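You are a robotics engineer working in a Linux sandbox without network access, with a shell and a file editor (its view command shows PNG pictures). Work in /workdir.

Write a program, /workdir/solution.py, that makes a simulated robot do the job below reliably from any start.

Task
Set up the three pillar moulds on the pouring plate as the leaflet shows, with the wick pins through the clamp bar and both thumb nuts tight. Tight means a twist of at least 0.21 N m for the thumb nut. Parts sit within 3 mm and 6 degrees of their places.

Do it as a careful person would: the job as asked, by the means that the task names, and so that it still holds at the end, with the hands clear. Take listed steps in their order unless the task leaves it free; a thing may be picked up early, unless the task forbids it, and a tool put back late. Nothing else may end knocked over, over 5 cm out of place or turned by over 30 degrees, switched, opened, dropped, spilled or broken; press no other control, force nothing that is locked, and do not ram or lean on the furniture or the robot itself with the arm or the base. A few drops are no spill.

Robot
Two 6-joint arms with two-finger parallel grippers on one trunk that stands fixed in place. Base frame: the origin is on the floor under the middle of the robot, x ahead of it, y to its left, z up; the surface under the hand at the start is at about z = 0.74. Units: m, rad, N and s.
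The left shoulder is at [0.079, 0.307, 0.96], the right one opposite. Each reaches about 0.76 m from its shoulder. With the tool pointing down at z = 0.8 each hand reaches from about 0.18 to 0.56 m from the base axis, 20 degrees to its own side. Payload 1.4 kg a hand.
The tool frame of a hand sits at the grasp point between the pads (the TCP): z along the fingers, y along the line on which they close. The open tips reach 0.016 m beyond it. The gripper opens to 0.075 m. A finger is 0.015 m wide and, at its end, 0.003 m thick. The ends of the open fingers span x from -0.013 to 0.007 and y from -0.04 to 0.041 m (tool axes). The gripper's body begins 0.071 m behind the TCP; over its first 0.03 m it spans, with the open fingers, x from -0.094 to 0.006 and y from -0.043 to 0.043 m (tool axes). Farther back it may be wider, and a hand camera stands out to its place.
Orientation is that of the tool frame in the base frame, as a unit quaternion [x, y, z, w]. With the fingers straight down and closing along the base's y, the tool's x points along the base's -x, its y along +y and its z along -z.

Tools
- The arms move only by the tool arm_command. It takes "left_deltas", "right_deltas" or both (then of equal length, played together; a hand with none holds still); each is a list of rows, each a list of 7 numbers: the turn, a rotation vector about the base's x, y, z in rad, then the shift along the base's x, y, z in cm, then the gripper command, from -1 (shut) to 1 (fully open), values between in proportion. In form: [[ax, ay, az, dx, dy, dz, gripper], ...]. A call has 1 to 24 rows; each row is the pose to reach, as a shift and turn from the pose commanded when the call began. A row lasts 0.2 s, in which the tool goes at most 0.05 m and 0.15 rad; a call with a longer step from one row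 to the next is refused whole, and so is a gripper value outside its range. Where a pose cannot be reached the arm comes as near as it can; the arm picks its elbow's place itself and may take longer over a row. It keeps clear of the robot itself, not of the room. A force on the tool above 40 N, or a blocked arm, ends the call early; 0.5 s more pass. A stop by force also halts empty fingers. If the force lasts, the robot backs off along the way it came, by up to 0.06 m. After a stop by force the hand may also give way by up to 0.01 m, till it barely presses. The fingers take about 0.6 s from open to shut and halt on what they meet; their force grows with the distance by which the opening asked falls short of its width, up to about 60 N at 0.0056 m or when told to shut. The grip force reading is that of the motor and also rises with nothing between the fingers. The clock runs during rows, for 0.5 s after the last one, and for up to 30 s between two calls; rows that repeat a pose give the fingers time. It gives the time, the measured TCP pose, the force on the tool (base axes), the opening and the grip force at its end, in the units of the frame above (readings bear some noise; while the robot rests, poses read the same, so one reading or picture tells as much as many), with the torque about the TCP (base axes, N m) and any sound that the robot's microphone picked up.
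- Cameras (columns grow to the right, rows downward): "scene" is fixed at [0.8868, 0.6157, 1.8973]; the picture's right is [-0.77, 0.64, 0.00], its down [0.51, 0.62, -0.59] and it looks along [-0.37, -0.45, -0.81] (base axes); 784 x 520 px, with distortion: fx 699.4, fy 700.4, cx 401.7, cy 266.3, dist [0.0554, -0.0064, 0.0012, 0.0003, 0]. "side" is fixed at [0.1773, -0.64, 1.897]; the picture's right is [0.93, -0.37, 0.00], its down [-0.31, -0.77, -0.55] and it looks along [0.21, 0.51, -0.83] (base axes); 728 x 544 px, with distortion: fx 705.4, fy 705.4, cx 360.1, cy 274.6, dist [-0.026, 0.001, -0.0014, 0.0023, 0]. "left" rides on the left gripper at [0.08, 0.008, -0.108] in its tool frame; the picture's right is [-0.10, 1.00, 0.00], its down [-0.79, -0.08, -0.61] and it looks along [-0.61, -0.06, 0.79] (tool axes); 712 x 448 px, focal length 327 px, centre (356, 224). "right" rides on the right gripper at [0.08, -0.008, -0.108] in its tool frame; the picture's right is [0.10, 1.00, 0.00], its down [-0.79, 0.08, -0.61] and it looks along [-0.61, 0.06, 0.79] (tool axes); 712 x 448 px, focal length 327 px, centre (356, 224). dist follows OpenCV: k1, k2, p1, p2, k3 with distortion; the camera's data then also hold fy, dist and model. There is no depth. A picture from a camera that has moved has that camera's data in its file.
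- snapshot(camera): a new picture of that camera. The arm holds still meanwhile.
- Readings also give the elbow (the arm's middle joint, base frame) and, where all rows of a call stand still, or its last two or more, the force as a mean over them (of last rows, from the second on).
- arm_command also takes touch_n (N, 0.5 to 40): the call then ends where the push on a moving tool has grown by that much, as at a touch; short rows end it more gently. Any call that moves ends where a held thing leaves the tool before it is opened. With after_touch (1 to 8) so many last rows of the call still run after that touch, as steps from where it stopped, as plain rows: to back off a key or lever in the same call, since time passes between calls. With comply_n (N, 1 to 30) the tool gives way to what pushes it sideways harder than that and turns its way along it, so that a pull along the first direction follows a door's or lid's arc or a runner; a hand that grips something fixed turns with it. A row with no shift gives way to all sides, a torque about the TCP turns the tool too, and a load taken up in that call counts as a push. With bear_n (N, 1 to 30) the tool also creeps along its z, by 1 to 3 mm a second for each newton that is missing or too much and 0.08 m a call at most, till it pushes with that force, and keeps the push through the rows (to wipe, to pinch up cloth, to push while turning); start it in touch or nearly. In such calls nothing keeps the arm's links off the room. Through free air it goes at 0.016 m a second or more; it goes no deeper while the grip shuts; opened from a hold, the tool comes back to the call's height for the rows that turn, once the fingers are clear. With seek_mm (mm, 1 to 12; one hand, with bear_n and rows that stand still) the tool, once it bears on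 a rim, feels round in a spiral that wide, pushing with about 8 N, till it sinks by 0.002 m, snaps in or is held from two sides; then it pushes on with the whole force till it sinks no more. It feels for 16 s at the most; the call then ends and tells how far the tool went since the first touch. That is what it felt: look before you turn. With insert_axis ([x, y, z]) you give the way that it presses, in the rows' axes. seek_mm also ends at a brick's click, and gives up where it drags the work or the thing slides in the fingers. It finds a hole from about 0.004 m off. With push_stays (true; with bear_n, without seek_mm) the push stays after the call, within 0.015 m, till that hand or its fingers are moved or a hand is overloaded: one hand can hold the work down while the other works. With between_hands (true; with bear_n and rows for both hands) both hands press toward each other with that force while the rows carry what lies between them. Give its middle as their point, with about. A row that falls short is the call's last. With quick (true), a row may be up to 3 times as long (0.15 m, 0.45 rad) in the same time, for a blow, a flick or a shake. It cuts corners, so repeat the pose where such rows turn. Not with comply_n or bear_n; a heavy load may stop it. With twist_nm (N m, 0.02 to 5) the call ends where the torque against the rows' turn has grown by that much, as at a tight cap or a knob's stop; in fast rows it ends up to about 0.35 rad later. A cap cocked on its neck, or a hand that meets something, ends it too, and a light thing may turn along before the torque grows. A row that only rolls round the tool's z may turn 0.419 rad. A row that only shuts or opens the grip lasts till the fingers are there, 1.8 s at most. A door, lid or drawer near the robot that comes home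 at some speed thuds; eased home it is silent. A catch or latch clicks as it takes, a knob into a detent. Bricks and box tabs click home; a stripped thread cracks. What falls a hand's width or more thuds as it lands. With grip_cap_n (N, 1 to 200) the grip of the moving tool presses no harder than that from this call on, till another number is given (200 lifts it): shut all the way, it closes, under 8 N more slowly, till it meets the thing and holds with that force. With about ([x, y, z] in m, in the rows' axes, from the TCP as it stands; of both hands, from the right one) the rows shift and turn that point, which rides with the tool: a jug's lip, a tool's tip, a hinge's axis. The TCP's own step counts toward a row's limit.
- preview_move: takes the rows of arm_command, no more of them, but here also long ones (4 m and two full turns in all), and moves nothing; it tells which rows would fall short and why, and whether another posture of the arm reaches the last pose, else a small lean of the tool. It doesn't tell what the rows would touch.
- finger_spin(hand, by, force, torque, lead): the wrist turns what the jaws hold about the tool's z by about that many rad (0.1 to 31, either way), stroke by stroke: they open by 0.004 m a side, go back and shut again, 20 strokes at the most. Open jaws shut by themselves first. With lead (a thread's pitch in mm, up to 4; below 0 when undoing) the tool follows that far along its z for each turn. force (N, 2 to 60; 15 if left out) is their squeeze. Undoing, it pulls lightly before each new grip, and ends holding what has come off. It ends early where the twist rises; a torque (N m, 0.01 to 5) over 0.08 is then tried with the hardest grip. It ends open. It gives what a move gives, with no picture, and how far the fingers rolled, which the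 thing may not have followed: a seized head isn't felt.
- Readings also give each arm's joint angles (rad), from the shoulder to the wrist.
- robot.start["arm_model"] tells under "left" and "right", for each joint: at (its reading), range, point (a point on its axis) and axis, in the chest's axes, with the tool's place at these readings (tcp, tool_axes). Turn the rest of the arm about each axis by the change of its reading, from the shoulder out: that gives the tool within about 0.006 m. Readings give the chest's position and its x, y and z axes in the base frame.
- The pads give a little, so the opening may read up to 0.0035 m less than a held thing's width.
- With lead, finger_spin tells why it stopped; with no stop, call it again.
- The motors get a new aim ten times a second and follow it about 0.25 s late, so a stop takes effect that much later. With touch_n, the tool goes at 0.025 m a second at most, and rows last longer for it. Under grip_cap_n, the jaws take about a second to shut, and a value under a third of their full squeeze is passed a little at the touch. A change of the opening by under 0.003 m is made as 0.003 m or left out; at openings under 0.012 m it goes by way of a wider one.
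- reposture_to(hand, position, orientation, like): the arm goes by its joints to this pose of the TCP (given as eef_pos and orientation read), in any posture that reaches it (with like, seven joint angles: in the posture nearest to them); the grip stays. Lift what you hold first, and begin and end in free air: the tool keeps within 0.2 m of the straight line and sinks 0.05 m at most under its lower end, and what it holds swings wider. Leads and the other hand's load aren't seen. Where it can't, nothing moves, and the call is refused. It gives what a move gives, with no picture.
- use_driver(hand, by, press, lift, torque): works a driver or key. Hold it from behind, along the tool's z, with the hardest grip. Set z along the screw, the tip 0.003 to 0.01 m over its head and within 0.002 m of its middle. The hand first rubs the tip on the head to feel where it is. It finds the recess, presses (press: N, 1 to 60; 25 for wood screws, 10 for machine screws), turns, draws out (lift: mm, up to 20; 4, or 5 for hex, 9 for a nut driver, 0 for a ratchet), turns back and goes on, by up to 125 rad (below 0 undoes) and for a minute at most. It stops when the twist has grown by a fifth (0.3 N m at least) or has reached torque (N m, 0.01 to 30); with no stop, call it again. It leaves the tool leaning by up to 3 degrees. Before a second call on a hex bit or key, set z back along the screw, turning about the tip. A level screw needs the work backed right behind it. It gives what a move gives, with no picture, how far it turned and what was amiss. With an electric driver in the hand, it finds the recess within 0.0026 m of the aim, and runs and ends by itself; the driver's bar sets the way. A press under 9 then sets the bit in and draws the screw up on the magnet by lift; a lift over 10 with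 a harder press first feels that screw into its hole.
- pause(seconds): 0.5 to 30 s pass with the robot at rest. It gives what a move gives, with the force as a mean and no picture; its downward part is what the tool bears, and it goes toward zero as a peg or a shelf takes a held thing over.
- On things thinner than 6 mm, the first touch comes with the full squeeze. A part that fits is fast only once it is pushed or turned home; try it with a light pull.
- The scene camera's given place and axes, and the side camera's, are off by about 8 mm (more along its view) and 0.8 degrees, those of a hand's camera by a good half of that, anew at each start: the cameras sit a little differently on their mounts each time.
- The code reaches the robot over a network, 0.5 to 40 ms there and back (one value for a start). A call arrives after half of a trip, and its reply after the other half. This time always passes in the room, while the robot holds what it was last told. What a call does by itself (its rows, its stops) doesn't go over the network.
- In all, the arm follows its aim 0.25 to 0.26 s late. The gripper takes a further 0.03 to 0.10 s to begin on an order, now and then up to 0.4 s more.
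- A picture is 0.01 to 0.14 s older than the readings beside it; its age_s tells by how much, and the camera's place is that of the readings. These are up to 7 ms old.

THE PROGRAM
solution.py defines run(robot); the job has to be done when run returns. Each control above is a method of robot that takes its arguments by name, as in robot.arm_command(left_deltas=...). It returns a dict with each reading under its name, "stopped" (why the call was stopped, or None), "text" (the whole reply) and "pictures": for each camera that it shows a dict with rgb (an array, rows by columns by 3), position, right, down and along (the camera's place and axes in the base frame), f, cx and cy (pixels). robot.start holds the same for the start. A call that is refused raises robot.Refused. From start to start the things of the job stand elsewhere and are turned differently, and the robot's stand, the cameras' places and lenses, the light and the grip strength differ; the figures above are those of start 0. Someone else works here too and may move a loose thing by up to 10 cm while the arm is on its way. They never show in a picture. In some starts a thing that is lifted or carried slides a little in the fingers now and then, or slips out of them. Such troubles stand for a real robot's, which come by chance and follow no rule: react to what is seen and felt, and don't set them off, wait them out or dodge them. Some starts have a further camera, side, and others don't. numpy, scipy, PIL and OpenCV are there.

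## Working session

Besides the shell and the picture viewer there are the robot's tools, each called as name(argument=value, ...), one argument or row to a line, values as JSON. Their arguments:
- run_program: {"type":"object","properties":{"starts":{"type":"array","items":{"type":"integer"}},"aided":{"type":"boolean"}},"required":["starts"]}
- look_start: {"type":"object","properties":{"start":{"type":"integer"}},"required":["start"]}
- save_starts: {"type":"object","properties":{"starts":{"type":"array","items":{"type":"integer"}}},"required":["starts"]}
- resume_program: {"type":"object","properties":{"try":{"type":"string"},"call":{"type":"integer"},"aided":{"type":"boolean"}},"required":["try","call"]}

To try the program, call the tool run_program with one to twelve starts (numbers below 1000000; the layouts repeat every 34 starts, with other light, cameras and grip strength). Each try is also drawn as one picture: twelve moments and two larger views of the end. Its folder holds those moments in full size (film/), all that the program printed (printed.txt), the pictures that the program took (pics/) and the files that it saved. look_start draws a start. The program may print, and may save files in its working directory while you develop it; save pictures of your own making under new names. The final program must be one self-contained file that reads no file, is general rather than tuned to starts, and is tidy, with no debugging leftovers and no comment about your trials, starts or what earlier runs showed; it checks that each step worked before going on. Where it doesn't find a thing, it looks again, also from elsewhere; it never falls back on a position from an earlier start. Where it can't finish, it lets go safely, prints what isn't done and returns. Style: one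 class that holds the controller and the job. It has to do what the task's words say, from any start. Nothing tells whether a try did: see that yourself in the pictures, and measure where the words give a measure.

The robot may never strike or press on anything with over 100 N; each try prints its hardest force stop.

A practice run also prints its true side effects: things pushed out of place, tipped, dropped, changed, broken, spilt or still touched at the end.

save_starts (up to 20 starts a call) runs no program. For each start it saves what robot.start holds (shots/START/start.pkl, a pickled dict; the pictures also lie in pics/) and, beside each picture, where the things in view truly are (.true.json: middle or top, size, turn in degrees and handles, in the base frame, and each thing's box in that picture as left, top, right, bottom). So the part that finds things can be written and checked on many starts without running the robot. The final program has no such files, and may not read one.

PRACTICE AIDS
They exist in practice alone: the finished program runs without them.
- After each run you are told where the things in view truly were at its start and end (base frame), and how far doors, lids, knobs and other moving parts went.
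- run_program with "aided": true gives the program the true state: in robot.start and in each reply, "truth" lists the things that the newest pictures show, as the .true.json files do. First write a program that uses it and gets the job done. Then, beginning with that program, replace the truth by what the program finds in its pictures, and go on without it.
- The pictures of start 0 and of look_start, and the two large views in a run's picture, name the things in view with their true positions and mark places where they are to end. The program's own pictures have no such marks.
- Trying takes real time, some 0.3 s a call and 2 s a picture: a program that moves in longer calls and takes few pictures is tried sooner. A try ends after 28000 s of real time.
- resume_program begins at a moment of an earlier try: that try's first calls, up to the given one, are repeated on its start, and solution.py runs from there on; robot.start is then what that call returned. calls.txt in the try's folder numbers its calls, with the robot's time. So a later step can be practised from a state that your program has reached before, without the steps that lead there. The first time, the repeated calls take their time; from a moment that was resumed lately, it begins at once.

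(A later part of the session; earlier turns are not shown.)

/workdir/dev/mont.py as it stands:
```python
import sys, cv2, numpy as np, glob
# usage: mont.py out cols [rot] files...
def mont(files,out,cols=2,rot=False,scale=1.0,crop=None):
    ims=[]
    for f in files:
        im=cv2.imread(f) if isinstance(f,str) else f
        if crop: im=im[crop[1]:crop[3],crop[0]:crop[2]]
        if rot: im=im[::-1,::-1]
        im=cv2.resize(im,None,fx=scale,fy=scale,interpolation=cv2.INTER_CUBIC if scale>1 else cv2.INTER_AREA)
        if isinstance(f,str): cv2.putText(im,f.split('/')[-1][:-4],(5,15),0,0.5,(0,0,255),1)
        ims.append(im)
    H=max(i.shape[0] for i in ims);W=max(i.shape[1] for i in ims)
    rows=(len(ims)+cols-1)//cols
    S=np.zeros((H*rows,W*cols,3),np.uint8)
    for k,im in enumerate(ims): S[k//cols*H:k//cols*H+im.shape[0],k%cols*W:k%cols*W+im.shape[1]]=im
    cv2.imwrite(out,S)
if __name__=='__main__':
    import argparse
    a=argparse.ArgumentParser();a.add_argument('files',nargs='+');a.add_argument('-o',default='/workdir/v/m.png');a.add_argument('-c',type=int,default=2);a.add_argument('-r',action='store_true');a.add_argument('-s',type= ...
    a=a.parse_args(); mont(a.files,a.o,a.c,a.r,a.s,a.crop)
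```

```bash
cd /workdir; cat src/b_belief.py; cat src/c_vision.py
```

```text
class MouldRack:
    """The controller and the job."""

    def __init__(self, robot):
        self.robot, self.reply = robot, robot.start
        self.kit = kit()
        self.P = np.zeros((0, 0))
        self.nodes, self.things = [], []
        self.arms = {hand: self.make_arm(hand) for hand in HANDS}
        self.plate = self.board = None
        self.dice = np.random.default_rng(0)

    # ---- The filter: a tree of uncertain poses ----

    def add_node(self, T, parent, covariance, **facts):
        n = len(self.P)
        self.P = np.pad(self.P, (0, 6))
        self.P[n:, n:] = covariance
        self.nodes.append(Record(T=T, parent=parent, block=slice(n, n + 6), **facts))
        return self.nodes[-1]

    def add_thing(self, name, T):
        self.things.append(self.add_node(T, None, self.resting(30, 20), name=name, shape=self.kit[name], placed=False))
        return self.things[-1]

    @staticmethod
    def resting(across, turn):
        return spread(across, .15, .1, turn)

    def reset(self, node, T, parent, covariance):
        """Forgets what was known of a node and gives it a pose relative to a parent."""
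        node.T, node.parent = T, parent
        self.P[node.block] = self.P[:, node.block] = 0
        self.P[node.block, node.block] = covariance

    def locate(self, node):
        """A node's pose in the base frame, and how it changes in its own axes with the filter's state."""
        J = np.zeros((6, len(self.P)))
        if node is None:
            return np.eye(4), J
        T, J = self.locate(node.parent)
        if hasattr(node, 'hand'):
            arm = self.arms[node.hand]
            F, rates = self.forward(arm, arm.q + arm.offset.T)
            link = inv(arm.foot) @ F
            T, J = T @ link, adjoint(inv(link)) @ J
            J[:, arm.offset.block] = np.kron(np.eye(2), F[:3, :3].T) @ rates
        J = adjoint(inv(node.T)) @ J
        J[:, node.block] += np.eye(6)
        return T @ node.T, J

    def where(self, node):
        return self.locate(node)[0]

    def correct(self, G, H, pull):
        """A Kalman update by a measurement of G x with information H and information vector pull."""
        K = self.P @ G.T @ inv(np.eye(6) + H @ G @ self.P @ G.T)
        x = K @ pull
        self.P -= K @ H @ G @ self.P
        self.P = (self.P + self.P.T) / 2
        for node in self.nodes:
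            node.T = node.T + x[node.block] if node.T.ndim == 1 else node.T @ twist(x[node.block])

    # ---- The arms ----

    def make_arm(self, hand):
        spec, chest = self.reply['arm_model'][hand], 1000 * np.array(self.reply['chest position'])
        points = 1000 * np.array(spec['point'])[JOINTS] + chest
        axes = np.array(spec['axis'])[JOINTS]
        axes /= np.linalg.norm(axes, axis=1)[:, None]
        screws = np.zeros((6, 4, 4))
        for K, axis, point in zip(screws, axes, points):
            K[:3, :3], K[:3, 3] = skew(axis), np.cross(point, axis)
        tool = pose(1000 * np.array(spec['tcp']) + chest, Rotation.from_matrix(np.transpose(spec['tool_axes'])).as_matrix())
        arm = Record(hand=hand, points=points, axes=axes, screws=screws, zero=np.array(spec['at'])[JOINTS], zero_tool=tool,
                     limits=np.array(spec['range'])[JOINTS].T, foot=pose(points[0]), grip=OPEN, load=None)
        self.read(arm)
        arm.aim = arm.seen_at = arm.reading
        picture = self.reply['pictures'][hand]
        camera = pose(1000 * np.array(picture['position']), Rotation.from_matrix(
            np.c_[picture['right'], picture['down'], picture['along']]).as_matrix())
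        arm.offset = self.add_node(np.zeros(6), None, np.diag(np.square([.7, .8, .8, 1.8, 1.8, 1.8])) * DEG ** 2)
        arm.base = self.add_node(arm.foot, None, spread(6, 4, .5, .5))
        arm.tool = self.add_node(np.eye(4), arm.base, spread(.5, .5, .12, .12), hand=hand)
        arm.camera = self.add_node(inv(arm.reading) @ camera, arm.tool, spread(4, 6, .6, .4))
        return arm

    def read(self, arm):
        r, hand = self.reply, arm.hand
        arm.reading = pose(1000 * np.array(r[hand + '_eef_pos']), Rotation.from_quat(r[hand + '_orientation']).as_matrix())
        arm.q = self.backward(arm, arm.reading, np.array(r[hand + '_joint angles'])[JOINTS], arm.limits + [[-1], [1]], 2)[0]
        arm.opening = 1000 * r[hand + '_width']

    @staticmethod
    def forward(arm, q):
        """The tool's pose for joint angles q, and its rates of shift and turn for each joint."""
        T, points, axes = np.tile(np.eye(4), q.shape[:-1] + (1, 1)), [], []
        for i, K in enumerate(arm.screws):
            points.append(T[..., :3, :3] @ arm.points[i] + T[..., :3, 3])
            axes.append(T[..., :3, :3] @ arm.axes[i])
            angle = (q[..., i] - arm.zero[i])[..., None, None]
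            T = T @ (np.eye(4) + np.sin(angle) * K + (1 - np.cos(angle)) * (K @ K))
        T = T @ arm.zero_tool
        points, axes = np.stack(points, -2), np.stack(axes, -2)
        return T, np.swapaxes(np.concatenate([np.cross(axes, T[..., None, :3, 3] - points), axes], -1), -1, -2)

    def backward(self, arm, T, q, limits, rounds):
        """Joint angles for poses T, from the guess q on, and by how much they miss."""
        weight = np.array([1, 1, 1, 200, 200, 200.])
        for _ in range(rounds):
            F, rates = self.forward(arm, q)
            J = rates * weight[:, None]
            step = np.linalg.solve(np.swapaxes(J, -1, -2) @ J + 10 * np.eye(6),
                                   np.swapaxes(J, -1, -2) @ (gap(F, T) * weight)[..., None])[..., 0]
            q = np.clip(q + step / np.maximum(1, np.abs(step).max(-1, keepdims=True) / .5), *limits)
        return q, np.linalg.norm(gap(self.forward(arm, q)[0], T) * weight, axis=-1)

    def true_pose(self, arm, q):
        """Where the tool truly is at joint readings q."""
        return arm.base.T @ inv(arm.foot) @ self.forward(arm, q + arm.offset.T)[0] @ arm.tool.T

    def joints_for(self, arm, T, guess=None):
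        """The joint readings at which the tool truly is at T, and by how much they miss."""
        T = arm.foot @ inv(arm.base.T) @ T @ inv(arm.tool.T)
        rounds = 6
        if guess is None:
            out = T[..., :2, 3] - arm.points[0, :2]
            guess = np.array([0, .4, 1.5, .8, 1.57, 0]) - np.arctan2(out[..., 1:], out[..., :1]) * np.eye(6)[0]
            rounds = 14
        q, miss = self.backward(arm, T, guess + arm.offset.T, arm.limits + arm.offset.T + [[.02], [-.02]], rounds)
        return q - arm.offset.T, miss

    # ---- Seeing ----

    def view(self, arm, picture):
        """Prepares a hand camera's picture. The small error of the arm's model is partly new in each."""
        keep = .7 * np.exp(-np.linalg.norm(gap(arm.seen_at, arm.reading) * [1, 1, 1, 200, 200, 200]) / 50)
        block = arm.tool.block
        arm.tool.T = twist(keep * gap(np.eye(4), arm.tool.T))
        self.P[block] *= keep
        self.P[:, block] *= keep
        self.P[block, block] += (1 - keep ** 2) * spread(.5, .5, .12, .12)
        arm.seen_at = arm.reading
        image = cv2.GaussianBlur(picture['rgb'].astype(np.float32), (0, 0), .5)
        return Record(arm=arm, image=image, f=picture['f'], centre=np.array([picture['cx'], picture['cy']]) - .5,
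                      hand=gripper(arm.opening + (arm.load is not None)), grain=None)

    @staticmethod
    def pixels(view, points):
        return view.f * points[..., :2] / np.maximum(points[..., 2:], 1) + view.centre

    @staticmethod
    def inside(view, uv):
        return ((uv > 3) & (uv < np.array(view.image.shape[1::-1]) - 4)).all(-1)

    def blockers(self, view, thing=None):
        """What may hide a thing: shapes with their poses in the camera's frame."""
        back = inv(self.where(view.arm.camera))
        other, = (arm for arm in self.arms.values() if arm is not view.arm)
        return [(t.shape, back @ self.where(t)) for t in self.things if t is not thing] + [
            (view.hand, inv(view.arm.camera.T)), (gripper(other.opening), back @ self.where(other.tool))]

    def outline(self, view, shape, blockers, T):
        """The visible edge samples of a shape at pose T in the camera's frame, and which share of it they are."""
        eye, edges = inv(T)[:3, 3], [shape.edges]
        for radius, z0, z1, x in shape.rods:
            out = eye[:2] - [x, 0]
            if np.linalg.norm(out) > 1.05 * radius:
                for angle in np.arctan2(out[1], out[0]) + np.array([-1, 1]) * np.arccos(radius / np.linalg.norm(out)):
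                    foot = [x + radius * np.cos(angle), radius * np.sin(angle)]
                    edges.append(line([*foot, z0], [*foot, z1], 3.))
        edges = np.vstack(edges)
        if shape is not view.hand:
            edges = edges[~hidden(shape, edges[:, :3], eye)]
        points = put(T, edges[:, :3])
        shown = (points[:, 2] > 20) & self.inside(view, self.pixels(view, points))
        rays = points / np.linalg.norm(points, axis=1)[:, None]
        for other, U in blockers:
            middle = put(U, other.middle)[0]
            near = shown & (np.linalg.norm(np.cross(rays, middle), axis=1) < other.radius + 3)
            if near.any():
                shown[near] = ~hidden(other, put(inv(U), points[near]), inv(U)[:3, 3])
        edges, points = edges[shown], points[shown]
        along = 10 * (self.pixels(view, points + .1 * edges[:, 3:6] @ T[:3, :3].T) - self.pixels(view, points))
        scale = np.linalg.norm(along, axis=1) + 1e-9
        return Record(points=edges[:, :3], normals=along[:, ::-1] * [-1, 1] / scale[:, None],
                      weights=np.minimum(scale * edges[:, 6] / 3, 1), share=shown.mean() if len(shown) else 0)

    def slopes(self, view, edge, T):
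        """How each sample moves across its edge in the picture as the shape moves in its own axes."""
        points = put(T, edge.points)
        across = view.f / points[:, 2:] * np.c_[edge.normals, -(edge.normals * points[:, :2]).sum(1) / points[:, 2]]
        across = across @ T[:3, :3]
        return self.pixels(view, points), np.c_[across, np.cross(edge.points, across)]

    @staticmethod
    def steps(view, uv, normals, reach):
        """Colour steps along each sample's normal: their distances and how clear they are."""
        offsets = np.arange(-reach - 1, reach + 1.1, .5)
        grid = uv[:, None] + offsets[:, None] * normals[:, None]
        lines = [cv2.remap(view.image, (grid + k * normals[:, None, ::-1] * [1, -1]).astype(np.float32), None,
                           cv2.INTER_CUBIC, borderMode=cv2.BORDER_REPLICATE) for k in (-1, 0, 1)]
        profile = sum(lines) / 3
        slope = np.linalg.norm(profile[:, 2:] - profile[:, :-2], axis=2)
        a, b, c = slope[:, :-2], slope[:, 1:-1], slope[:, 2:]
        askew = np.linalg.norm(lines[2] - lines[0], axis=2)[:, 2:-2] / 2
        clear = np.where((b > a) & (b >= c) & (b > 4), b ** 2 / (b ** 2 + 10 ** 2 + 6 * askew ** 2), 0)
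        best = np.argsort(-clear, 1)[:, :5]
        places = offsets[2:-2] + .25 * (a - c) / np.minimum(a - 2 * b + c, -1e-6)
        return np.take_along_axis(places, best, 1), np.take_along_axis(clear, best, 1)

    def fit(self, view, trace, T, S, x):
        """Draws an outline onto the picture's edges, from T moved by x on, with S as the prior covariance of x."""
        result = Record(score=0., x=x, size=0., share=0.)
        for widths in ((2.5, 2.5, 2, 1.6, 1.3), (1.2, 1, .8, .7, .7, .7)):
            U = T @ twist(x)
            edge = trace(U)
            if edge.weights.sum() < 6:
                return result
            start = self.pixels(view, put(U, edge.points))
            places, clear = self.steps(view, start, edge.normals, int(3 * widths[0]))
            for width in widths:
                uv, J = self.slopes(view, edge, T @ twist(x))
                off = places - ((uv - start) * edge.normals).sum(1)[:, None]
                match = clear * np.exp(-.5 * (off / width) ** 2)
                total = match.sum(1)
                weights = edge.weights * total / (total + .3)
                H = J.T @ (J * weights[:, None]) / (1.3 * width) ** 2
                pull = J.T @ (edge.weights * (match * off).sum(1) / (total + .3)) / (1.3 * width) ** 2 + H @ x
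                x = S @ np.linalg.solve(np.eye(6) + H @ S, pull)
        return Record(score=weights.sum() / edge.weights.sum(), x=x, H=H, pull=pull, size=edge.weights.sum(), share=edge.share)

    def rate(self, view, edge, poses):
        """How well the grain of the picture runs along an outline at each of many poses."""
        if view.grain is None:
            gx, gy = (cv2.Sobel(view.image, cv2.CV_32F, dx, 1 - dx) / 8 for dx in (1, 0))
            xx, xy, yy = (gx * gx).sum(2), (gx * gy).sum(2), (gy * gy).sum(2)
            view.grain = cv2.GaussianBlur(np.dstack([xx - yy, 2 * xy]) / (xx + yy + 8 ** 2)[..., None], (0, 0), 1.8)
        some = slice(None, None, 1 + len(edge.points) // 90)
        nx, ny = edge.normals[some].T
        grain = cv2.remap(view.grain, self.pixels(view, put(poses, edge.points[some])).astype(np.float32), None, cv2.INTER_LINEAR)
        return (grain[..., 0] * (nx * nx - ny * ny) + grain[..., 1] * 2 * nx * ny) @ edge.weights[some] / edge.weights[some].sum()

    def doubt(self, view, edge, T, S):
        """By how many pixels an outline may be off."""
        J = self.slopes(view, edge, T)[1]
        return np.sqrt(np.einsum('ij,jk,ik->i', J, S, J).mean()) if edge.weights.sum() > 6 else 0

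    def hunt(self, view, trace, T, S):
        """The best fit of an outline whose pose is T give or take S; trace gives the outline for a pose."""
        edge = trace(T)
        starts, doubt = [np.zeros(6)], self.doubt(view, edge, T, S)
        if doubt > 2.2:
            J = self.slopes(view, edge, T)[1]
            values, vectors = np.linalg.eigh(S)
            root = vectors * np.sqrt(np.maximum(values, 0))
            X = 1.3 * self.dice.standard_normal((int(min(300 * doubt, 8000)), 6)) @ root.T
            for jitter in (.3, .15, .07):
                elite = X[np.argsort(-self.rate(view, edge, T @ twist(X)))[:40]]
                X = np.vstack([elite, np.repeat(elite, 25, 0) + jitter * self.dice.standard_normal((1000, 6)) @ root.T])
            for x in X[np.argsort(-self.rate(view, edge, T @ twist(X)))[:300]]:
                if len(starts) < 4 and all(np.std(J @ (x - s)) > 2 for s in starts):
                    starts.append(x)
        return max((self.fit(view, trace, T, S, x) for x in starts), key=lambda f: f.score)

    def expect(self, view, node):
        """A node's pose in the camera's frame, how that changes with the state, and its covariance."""
        (W, J), (C, JC) = self.locate(node), self.locate(view.arm.camera)
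        G = J - adjoint(inv(W) @ C) @ JC
        return inv(C) @ W, G, G @ self.P @ G.T

    def accept(self, G, found, bias):
        """Feeds a fit to the filter, allowing for a bias, in mm, that all its edges share."""
        soften = inv(np.eye(6) + found.H @ spread(bias, bias, bias / 2, bias / 2))
        self.correct(G, soften @ found.H, soften @ found.pull)

    def see_fingers(self, view):
        """Measures from the open fingers how the camera sits on its mount."""
        camera = view.arm.camera
        T = inv(camera.T)
        G = np.zeros((6, len(self.P)))
        G[:, camera.block] = -adjoint(camera.T)
        found = self.hunt(view, partial(self.outline, view, view.hand, []), T, G @ self.P @ G.T)
        if found.score > .55:
            self.accept(G, found, .5)
        return found.score > .55

    def measure(self, view, thing, slack):
        """Fits one thing to the picture. Returns the score, or None where too little of it shows.

        slack: how far the thing may have been shifted without the filter's knowledge.
        """
        T, G, S = self.expect(view, thing)
        trace = partial(self.outline, view, thing.shape, self.blockers(view, thing))
        found = self.hunt(view, trace, T, S + slack)
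        if found.size < 15 or found.share < (.25 if thing.shape.radius < 100 else .05):
            return None
        if found.score > GOOD:
            blur = inv(found.H + 1e-6 * np.eye(6)) + spread(.3, .3, .2, .2)
            if found.x @ np.linalg.solve(S + blur, found.x) > 14:
                self.P[thing.block, thing.block] += 4 * slack
            self.accept(G, found, np.linalg.norm(T[:3, 3]) / 1500)
        return found.score

    def align(self, view, things):
        """Where the camera's own pose is in doubt, fits all standing things as one."""
        T, G, S = self.expect(view, things[0])
        members = [(t.shape, self.blockers(view, t), inv(self.where(things[0])) @ self.where(t)) for t in things]

        def trace(U):
            edges = [self.outline(view, shape, [(s, U @ inv(T) @ B) for s, B in blockers[:-2]] + blockers[-2:], U @ link)
                     for shape, blockers, link in members]
            return Record(points=np.vstack([put(link, e.points) for e, (_, _, link) in zip(edges, members)]), share=1.,
                          normals=np.vstack([e.normals for e in edges]), weights=np.concatenate([e.weights for e in edges]))

        if self.doubt(view, trace(T), T, S) > 3:
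            found = self.hunt(view, trace, T, S)
            if found.score < GOOD - .08 or found.size < 60:
                return False
            self.accept(G, found, .7)
        return True

    def study(self, view):
        """Measures every thing that is near enough to the camera, the most prominent first."""
        eye = self.where(view.arm.camera)[:3, 3]
        for thing in self.things:
            thing.score, thing.distance = None, np.linalg.norm(self.where(thing)[:3, 3] - eye)
        near = sorted((t for t in self.things if t.distance < 330 + 2 * t.shape.radius), key=lambda t: t.distance / t.shape.radius)
        standing = [t for t in near if t.parent is None or t.parent is self.plate]
        if standing and self.align(view, standing):
            for thing in near:
                thing.score = self.measure(view, thing, self.resting(1, 1))

    def tinted(self, view, name, T):
        """Whether the picture has a part's colour where the part would be."""
        uv = self.pixels(view, put(T, self.kit[name].tone))
        uv = uv[self.inside(view, uv)].astype(int)
        if not len(uv):
            return False
        hue, saturation, _ = cv2.cvtColor(np.median(view.image[uv[:, 1], uv[:, 0]], 0)[None, None] / 255, cv2.COLOR_RGB2HSV)[0, 0]
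        if name not in HUES:
            return saturation < .45
        return saturation > .3 and abs((hue - HUES[name] + 180) % 360 - 180) < 22

    def scan(self, view, name, spots, yaws, blockers):
        """Fits of a kind of part that stands upright within 30 mm of one of the spots."""
        shape, back = self.kit[name], inv(self.where(view.arm.camera))
        grid = np.mgrid[-30:31:3, -30:31:3, :1].reshape(3, -1).T
        leads = []
        for spot in spots:
            for yaw in yaws:
                W = pose(spot, yaw=yaw)
                edge = self.outline(view, shape, blockers, back @ W)
                if edge.share < .3 or edge.weights.sum() < 12:
                    break
                poses = np.tile(W, (len(grid), 1, 1))
                poses[:, :3, 3] += grid
                rates = self.rate(view, edge, back @ poses)
                leads.append((rates.max(), poses[rates.argmax()]))
        finds, tried = [], []
        for _, W in sorted(leads, key=lambda lead: -lead[0])[:40]:
            near = sum(np.linalg.norm(W[:3, 3] - other) < 15 for other in tried)
            if len(tried) < 8 and near < 2 and self.tinted(view, name, back @ W):
                tried.append(W[:3, 3])
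                G = -adjoint(inv(back @ W)) @ self.locate(view.arm.camera)[1]
                turn = 180 / shape.sides / len(yaws) if len(yaws) > 1 else 4 * (shape.sides > 0)
                S = self.resting(2, turn) + G @ self.P @ G.T * np.outer(*2 * [[0, 0, 1, 1, 1, 0]])
                fit = self.hunt(view, partial(self.outline, view, shape, blockers), back @ W, S)
                U = W @ twist(fit.x)
                if fit.share > .5 and fit.size > 12:
                    finds.append(Record(name=name, score=fit.score, T=pose([*U[:2, 3], W[2, 3]], yaw=heading(U))))
        return finds
```

```bash
cd /workdir; cat dev/o1.py; cat dev/base.py dev/armcls.txt; cat dev/t2.py; cat solution.py; ls shots/0 shots/0/pics; ls runs/008_start21 runs/008_start21/*/ | head -120
```

```text
import sys,pickle,time; sys.path.insert(0,'/workdir/dev')
from t2 import layout
exec(''.join(open(f'/workdir/src/{n}.py').read() for n in ('a_head','b_belief','c_vision')))
np.set_printoptions(precision=2,suppress=True,linewidth=220)
s0,log=pickle.load(open('/workdir/runs/008_start21/log.pkl','rb'))
m=MouldRack(Record(start=s0))
NM=lambda n:n.replace(' mould','').replace('pouring ','').replace('nylon ','')
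for h in HANDS:
    a=m.arms[h]; M0=a.camera.T; t=time.time(); print(m.see_fingers(m.view(a,s0['pictures'][h])),gap(np.eye(4),inv(M0)@a.camera.T),time.time()-t)
L=[l for l in layout(s0['truth']) if l[0]!='board']
for n,T in L:
    t=m.add_thing(NM(n),T); m.reset(t,T,None,m.resting(1,.5))
    if n=='board': m.board=t
k=0
for h,p,R,r in log:
    if p is not None:
        m.reply=r; [m.read(a) for a in m.arms.values()]; continue
    t0=time.time(); v=m.view(m.arms[h],r['pictures'][h]); C0=m.where(v.arm.camera); m.study(v); d=gap(C0,m.where(v.arm.camera))
    print(k,h,d[:3],d[3:]/DEG,' '.join(f"{t.name[0]}{t.name.split()[-1][:2]}{t.score:.2f}" for t in m.things if t.score is not None),round(time.time()-t0,2)); k+=1
for (n,T),t in zip(L,m.things): d=gap(T,m.where(t)); print(n,d[:3],d[3:]/DEG)
for a in m.arms.values(): print(a.offset.T/DEG,gap(a.foot,a.base.T))
import numpy as np, cv2, pickle, time
from scipy.spatial.transform import Rotation as Rot
DOWN=np.array([[-1.,0,0],[0,1,0],[0,0,-1]])
def rz(a): return Rot.from_rotvec([0,0,a]).as_matrix()
def ry(a): return Rot.from_rotvec([0,a,0]).as_matrix()
def rx(a): return Rot.from_rotvec([a,0,0]).as_matrix()
def ori(tilt,yaw,roll=0): return rz(np.radians(yaw))@ry(-np.radians(tilt))@rz(np.radians(roll))@DOWN
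class B:
    def __init__(s, robot):
        s.r=robot; s.last=robot.start; s.log=[]
        s.p={h:np.array(s.last[h+'_eef_pos']) for h in ('left','right')}
        s.R={h:Rot.from_quat(s.last[h+'_orientation']).as_matrix() for h in ('left','right')}
        s.g={'left':1.,'right':1.}
        s.A={h:Arm(robot.start['arm_model'][h],np.array(robot.start['chest position'])) for h in ('left','right')}
    def meas(s,h):
        return np.array(s.last[h+'_eef_pos']), Rot.from_quat(s.last[h+'_orientation']).as_matrix()
    def move(s,h,p=None,R=None,g=None,step=0.03,rstep=0.12,hold=0,quiet=False,**kw):
        p=s.p[h] if p is None else np.array(p,float); R=s.R[h] if R is None else R
        g=s.g[h] if g is None else g
        while True:
            d=p-s.p[h]; w=Rot.from_matrix(R@s.R[h].T).as_rotvec()
            n=max(1,int(np.ceil(max(np.linalg.norm(d)/step,np.linalg.norm(w)/rstep))))
            m=min(n,24-hold)
            rows=[list(w*(i+1)/n)+list(100*d*(i+1)/n)+[g] for i in range(m)]
            rows+= [rows[-1]]*hold
            s.last=s.r.arm_command(**{h+'_deltas':[[float(x) for x in r] for r in rows]},**kw)
            s.p[h]=s.p[h]+d*m/n; s.R[h]=Rot.from_rotvec(w*m/n).as_matrix()@s.R[h]; s.g[h]=g
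            mp,mR=s.meas(h)
            s.log.append((h,s.p[h].copy(),s.R[h].copy(),s.last))
            ex={k:v for k,v in s.last.items() if k not in s.r.start and 'allow' not in k and 'mean' not in k}
            if not quiet or ex: print(h,'cmd',np.round(s.p[h],4),'err mm',np.round(1000*(mp-s.p[h]),1),'deg',np.round(np.degrees(Rot.from_matrix(mR@s.R[h].T).as_rotvec()),1),'F',s.last[h+'_ft_force'],s.last['stopped'],ex)
            if any('reach' in k for k in ex): s.p[h],s.R[h]=mp,mR; return s.last
            if m==n or s.last['stopped']: return s.last
    def go(s,h,p,tilt,yaw,roll=0,snap=True,**kw):
        R=ori(tilt,yaw,roll)
        q,e=s.A[h].ik(np.array(p),R)
        if e>1e-3: print('unreachable',p,tilt,yaw); return
        s.move(h,p,R,hold=2,**kw)
        if snap: s.snap(h)
    def snap(s,c):
        r=s.r.snapshot(camera=c); s.log.append((c,None,None,r)); return r
    def dump(s):
        pickle.dump((s.r.start,s.log),open('log.pkl','wb'))
class Arm:
    def __init__(s,m,chest):
        k=[0,1,3,4,5,6]
        s.at=np.array(m['at'])[k]; s.rng=np.array(m['range'])[k]; s.pt=np.array(m['point'])[k]+chest; s.ax=np.array(m['axis'])[k]
        s.ax/=np.linalg.norm(s.ax,axis=1)[:,None]
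        s.tcp=np.array(m['tcp'])+chest; s.R0=np.array(m['tool_axes']).T
        u,_,v=np.linalg.svd(s.R0); s.R0=u@v
    def fk(s,q,full=False):
        R=np.eye(3); t=np.zeros(3); P=[];A=[]
        for i in range(6):
            P.append(R@s.pt[i]+t); A.append(R@s.ax[i])
            Ri=Rot.from_rotvec(s.ax[i]*(q[i]-s.at[i])).as_matrix()
            t=t+R@(s.pt[i]-Ri@s.pt[i]); R=R@Ri
        p=R@s.tcp+t; Rt=R@s.R0
        if full: return p,Rt,np.array(P),np.array(A)
        return p,Rt
    def ik(s,p,R,q0=None,margin=0.0,it=40):
        q=(s.at if q0 is None else q0).copy()
        for _ in range(it):
            pp,RR,P,A=s.fk(q,True)
            e=np.r_[p-pp,0.2*Rot.from_matrix(R@RR.T).as_rotvec()]
            if np.linalg.norm(e)<1e-5: break
            J=np.vstack([np.cross(A,pp-P).T,0.2*A.T])
            dq=np.linalg.solve(J.T@J+1e-5*np.eye(6),J.T@e)
            dq*=min(1,0.4/np.abs(dq).max())
            q=np.clip(q+dq,s.rng[:,0]+margin,s.rng[:,1]-margin)
        return q,np.linalg.norm(e)
import sys; sys.path.insert(0,'/workdir/dev')
from vis0 import *
from mont import mont
import time
LAY={'pouring plate':[(0,0)],'board':[(0,-60)],'round seal':[(-230,-160)],'hexagon seal':[(-230,-60)],'square seal':[(-230,40)],'wick pin':[(-320,-160),(-320,-60),(-320,40)],
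'hexagon mould tube':[(230,-160)],'square mould tube':[(230,-60)],'round mould tube':[(230,40)],'nylon collar':[(320,-160),(320,-95)],'thumb nut':[(320,-25),(320,45)],'clamp bar':[(0,-150)]}
def layout(truth):
    A=[];B=[]
    for n,L in LAY.items():
        if n in('board','clamp bar','wick pin','nylon collar','thumb nut'): continue
        for t in truth:
            if t['name']==n: A.append(complex(*L[0])); B.append(1000*complex(*t['centre'][:2]))
    A=np.array(A);B=np.array(B); r=((B-B.mean())*np.conj(A-A.mean())).sum(); r/=abs(r); c=B.mean()-r*A.mean()
    P=pose([c.real,c.imag,751],yaw=np.angle(r))
    return [(n,P@pose([*x,0])) for n,L in LAY.items() for x in L]
if __name__=='__main__':
    s0,log=pickle.load(open('/workdir/runs/008_start21/log.pkl','rb'))
    SH=shapes(); W=layout(s0['truth'])
    out=[];k=0;last={}
    for i,(h,p,R,r) in enumerate(log):
        if p is not None: last[h]=(p,R,r); continue
        Wk=[(n,T) for n,T in W if k<17 or n!='clamp bar']; things=[(SH[n],T) for n,T in Wk]
        pic=picture(r['pictures'][h]); m=hand_mask(h); t0=time.time()
        res=[fit_cam(pic,T,things,m,sig=(6,4,3,2,1.5,1)) for T in coarse(pic,pic.T,things,m,top=3)]
        T,sc,es,H=max(res,key=lambda r:r[1]); d=inv(pic.T)@T
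        print(k,h,np.round([r[1] for r in res],2),d[:3,3],np.degrees(Rot.from_matrix(d[:3,:3]).as_rotvec()),round(time.time()-t0,1),flush=True)
        out.append(dict(k=k,h=h,T=T,W=Wk,pic=pic,sc=sc,last=last[h])); k+=1
    pickle.dump(out,open('/workdir/dev/fit8.pkl','wb'))
import numpy as np, cv2, pickle, time
from scipy.spatial.transform import Rotation as Rot
DOWN=np.array([[-1.,0,0],[0,1,0],[0,0,-1]])
def rz(a): return Rot.from_rotvec([0,0,a]).as_matrix()
def ry(a): return Rot.from_rotvec([0,a,0]).as_matrix()
def rx(a): return Rot.from_rotvec([a,0,0]).as_matrix()
def ori(tilt,yaw,roll=0): return rz(np.radians(yaw))@ry(-np.radians(tilt))@rz(np.radians(roll))@DOWN
class B:
    def __init__(s, robot):
        s.r=robot; s.last=robot.start; s.log=[]
        s.p={h:np.array(s.last[h+'_eef_pos']) for h in ('left','right')}
        s.R={h:Rot.from_quat(s.last[h+'_orientation']).as_matrix() for h in ('left','right')}
        s.g={'left':1.,'right':1.}
        s.A={h:Arm(robot.start['arm_model'][h],np.array(robot.start['chest position'])) for h in ('left','right')}
    def meas(s,h):
        return np.array(s.last[h+'_eef_pos']), Rot.from_quat(s.last[h+'_orientation']).as_matrix()
    def move(s,h,p=None,R=None,g=None,step=0.03,rstep=0.12,hold=0,quiet=False,**kw):
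        p=s.p[h] if p is None else np.array(p,float); R=s.R[h] if R is None else R
        g=s.g[h] if g is None else g
        while True:
            d=p-s.p[h]; w=Rot.from_matrix(R@s.R[h].T).as_rotvec()
            n=max(1,int(np.ceil(max(np.linalg.norm(d)/step,np.linalg.norm(w)/rstep))))
            m=min(n,24-hold)
            rows=[list(w*(i+1)/n)+list(100*d*(i+1)/n)+[g] for i in range(m)]
            rows+= [rows[-1]]*hold
            s.last=s.r.arm_command(**{h+'_deltas':[[float(x) for x in r] for r in rows]},**kw)
            s.p[h]=s.p[h]+d*m/n; s.R[h]=Rot.from_rotvec(w*m/n).as_matrix()@s.R[h]; s.g[h]=g
            mp,mR=s.meas(h)
            s.log.append((h,s.p[h].copy(),s.R[h].copy(),s.last))
            ex={k:v for k,v in s.last.items() if k not in s.r.start and 'allow' not in k and 'mean' not in k}
            if not quiet or ex: print(h,'cmd',np.round(s.p[h],4),'err mm',np.round(1000*(mp-s.p[h]),1),'deg',np.round(np.degrees(Rot.from_matrix(mR@s.R[h].T).as_rotvec()),1),'F',s.last[h+'_ft_force'],s.last['stopped'],ex)
            if any('reach' in k for k in ex): s.p[h],s.R[h]=mp,mR; return s.last
            if m==n or s.last['stopped']: return s.last
    def go(s,h,p,tilt,yaw,roll=0,snap=True,**kw):
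        R=ori(tilt,yaw,roll)
        q,e=s.A[h].ik(np.array(p),R)
        if e>1e-3: print('unreachable',p,tilt,yaw); return
        s.move(h,p,R,hold=2,**kw)
        if snap: s.snap(h)
    def snap(s,c):
        r=s.r.snapshot(camera=c); s.log.append((c,None,None,r)); return r
    def dump(s):
        pickle.dump((s.r.start,s.log),open('log.pkl','wb'))
class Arm:
    def __init__(s,m,chest):
        k=[0,1,3,4,5,6]
        s.at=np.array(m['at'])[k]; s.rng=np.array(m['range'])[k]; s.pt=np.array(m['point'])[k]+chest; s.ax=np.array(m['axis'])[k]
        s.ax/=np.linalg.norm(s.ax,axis=1)[:,None]
        s.tcp=np.array(m['tcp'])+chest; s.R0=np.array(m['tool_axes']).T
        u,_,v=np.linalg.svd(s.R0); s.R0=u@v
    def fk(s,q,full=False):
        R=np.eye(3); t=np.zeros(3); P=[];A=[]
        for i in range(6):
            P.append(R@s.pt[i]+t); A.append(R@s.ax[i])
            Ri=Rot.from_rotvec(s.ax[i]*(q[i]-s.at[i])).as_matrix()
            t=t+R@(s.pt[i]-Ri@s.pt[i]); R=R@Ri
        p=R@s.tcp+t; Rt=R@s.R0
        if full: return p,Rt,np.array(P),np.array(A)
        return p,Rt
    def ik(s,p,R,q0=None,margin=0.0,it=40):
        q=(s.at if q0 is None else q0).copy()
        for _ in range(it):
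            pp,RR,P,A=s.fk(q,True)
            e=np.r_[p-pp,0.2*Rot.from_matrix(R@RR.T).as_rotvec()]
            if np.linalg.norm(e)<1e-5: break
            J=np.vstack([np.cross(A,pp-P).T,0.2*A.T])
            dq=np.linalg.solve(J.T@J+1e-5*np.eye(6),J.T@e)
            dq*=min(1,0.4/np.abs(dq).max())
            q=np.clip(q+dq,s.rng[:,0]+margin,s.rng[:,1]-margin)
        return q,np.linalg.norm(e)
def run(robot):
    b=B(robot); h='left'
    for P,t in (((0.46,0.2,0.93),20),((0.56,0.25,0.93),40)):
        b.move(h,P,ori(t,0),hold=2)
        P=np.array(P)
        for ax in range(3):
            for d in (1,2,3,4,6,8,6,4,3,2,1,0,-1,-2,-4,-2,0):
                p=P.copy(); p[ax]+=d/1000
                b.move(h,p,quiet=True)
                mp,mR=b.meas(h)
                print(ax,d,np.round(1000*(mp-P),1),np.round(np.degrees(Rot.from_matrix(mR@b.R[h].T).as_rotvec()),2),b.last[h+'_ft_force'],b.last['time_s'])
        for k in range(3):
            b.last=robot.pause(seconds=2); mp,mR=b.meas(h); print('pause',np.round(1000*(mp-P),1),b.last[h+'_ft_force'])
    b.dump()
shots/0:
pics
start.pkl

shots/0/pics:
000_left.json
000_left.png
000_left.true.json
000_right.json
000_right.png
000_right.true.json
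000_scene.json
000_scene.png
000_scene.true.json
000_side.json
000_side.png
000_side.true.json
runs/008_start21:
calls.txt
film
film.png
log.pkl
pics
printed.txt
solution.py

runs/008_start21/film/:
00_0s.png
01_18s.png
02_35s.png
03_52s.png
04_70s.png
05_88s.png
06_99s.png
07_119s.png
08_141s.png
09_166s.png
10_195s.png
11_220s.png

runs/008_start21/pics/:
000_left.json
000_left.png
000_right.json
000_right.png
000_scene.json
000_scene.png
000_side.json
000_side.png
004_left.json
004_left.png
009_left.json
009_left.png
014_left.json
014_left.png
019_left.json
019_left.png
024_left.json
024_left.png
029_left.json
029_left.png
034_left.json
034_left.png
039_left.json
039_left.png
044_left.json
044_left.png
049_left.json
049_left.png
054_left.json
054_left.png
059_left.json
059_left.png
063_left.json
063_left.png
068_left.json
068_left.png
073_left.json
073_left.png
078_left.json
078_left.png
083_left.json
083_left.png
088_left.json
088_left.png
093_left.json
093_left.png
098_left.json
098_left.png
103_left.json
103_left.png
108_left.json
108_left.png
112_left.json
112_left.png
117_left.json
117_left.png
122_left.json
122_left.png
126_left.json
126_left.png
131_left.json
131_left.png
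136_left.json
136_left.png
139_left.json
139_left.png
144_right.json
144_right.png
148_right.json
148_right.png
153_right.json
153_right.png
157_right.json
157_right.png
162_right.json
162_right.png
166_right.json
166_right.png
171_right.json
171_right.png
176_right.json
176_right.png
180_right.json
180_right.png
185_right.json
185_right.png
189_right.json
189_right.png
193_right.json
193_right.png
198_right.json
198_right.png
```

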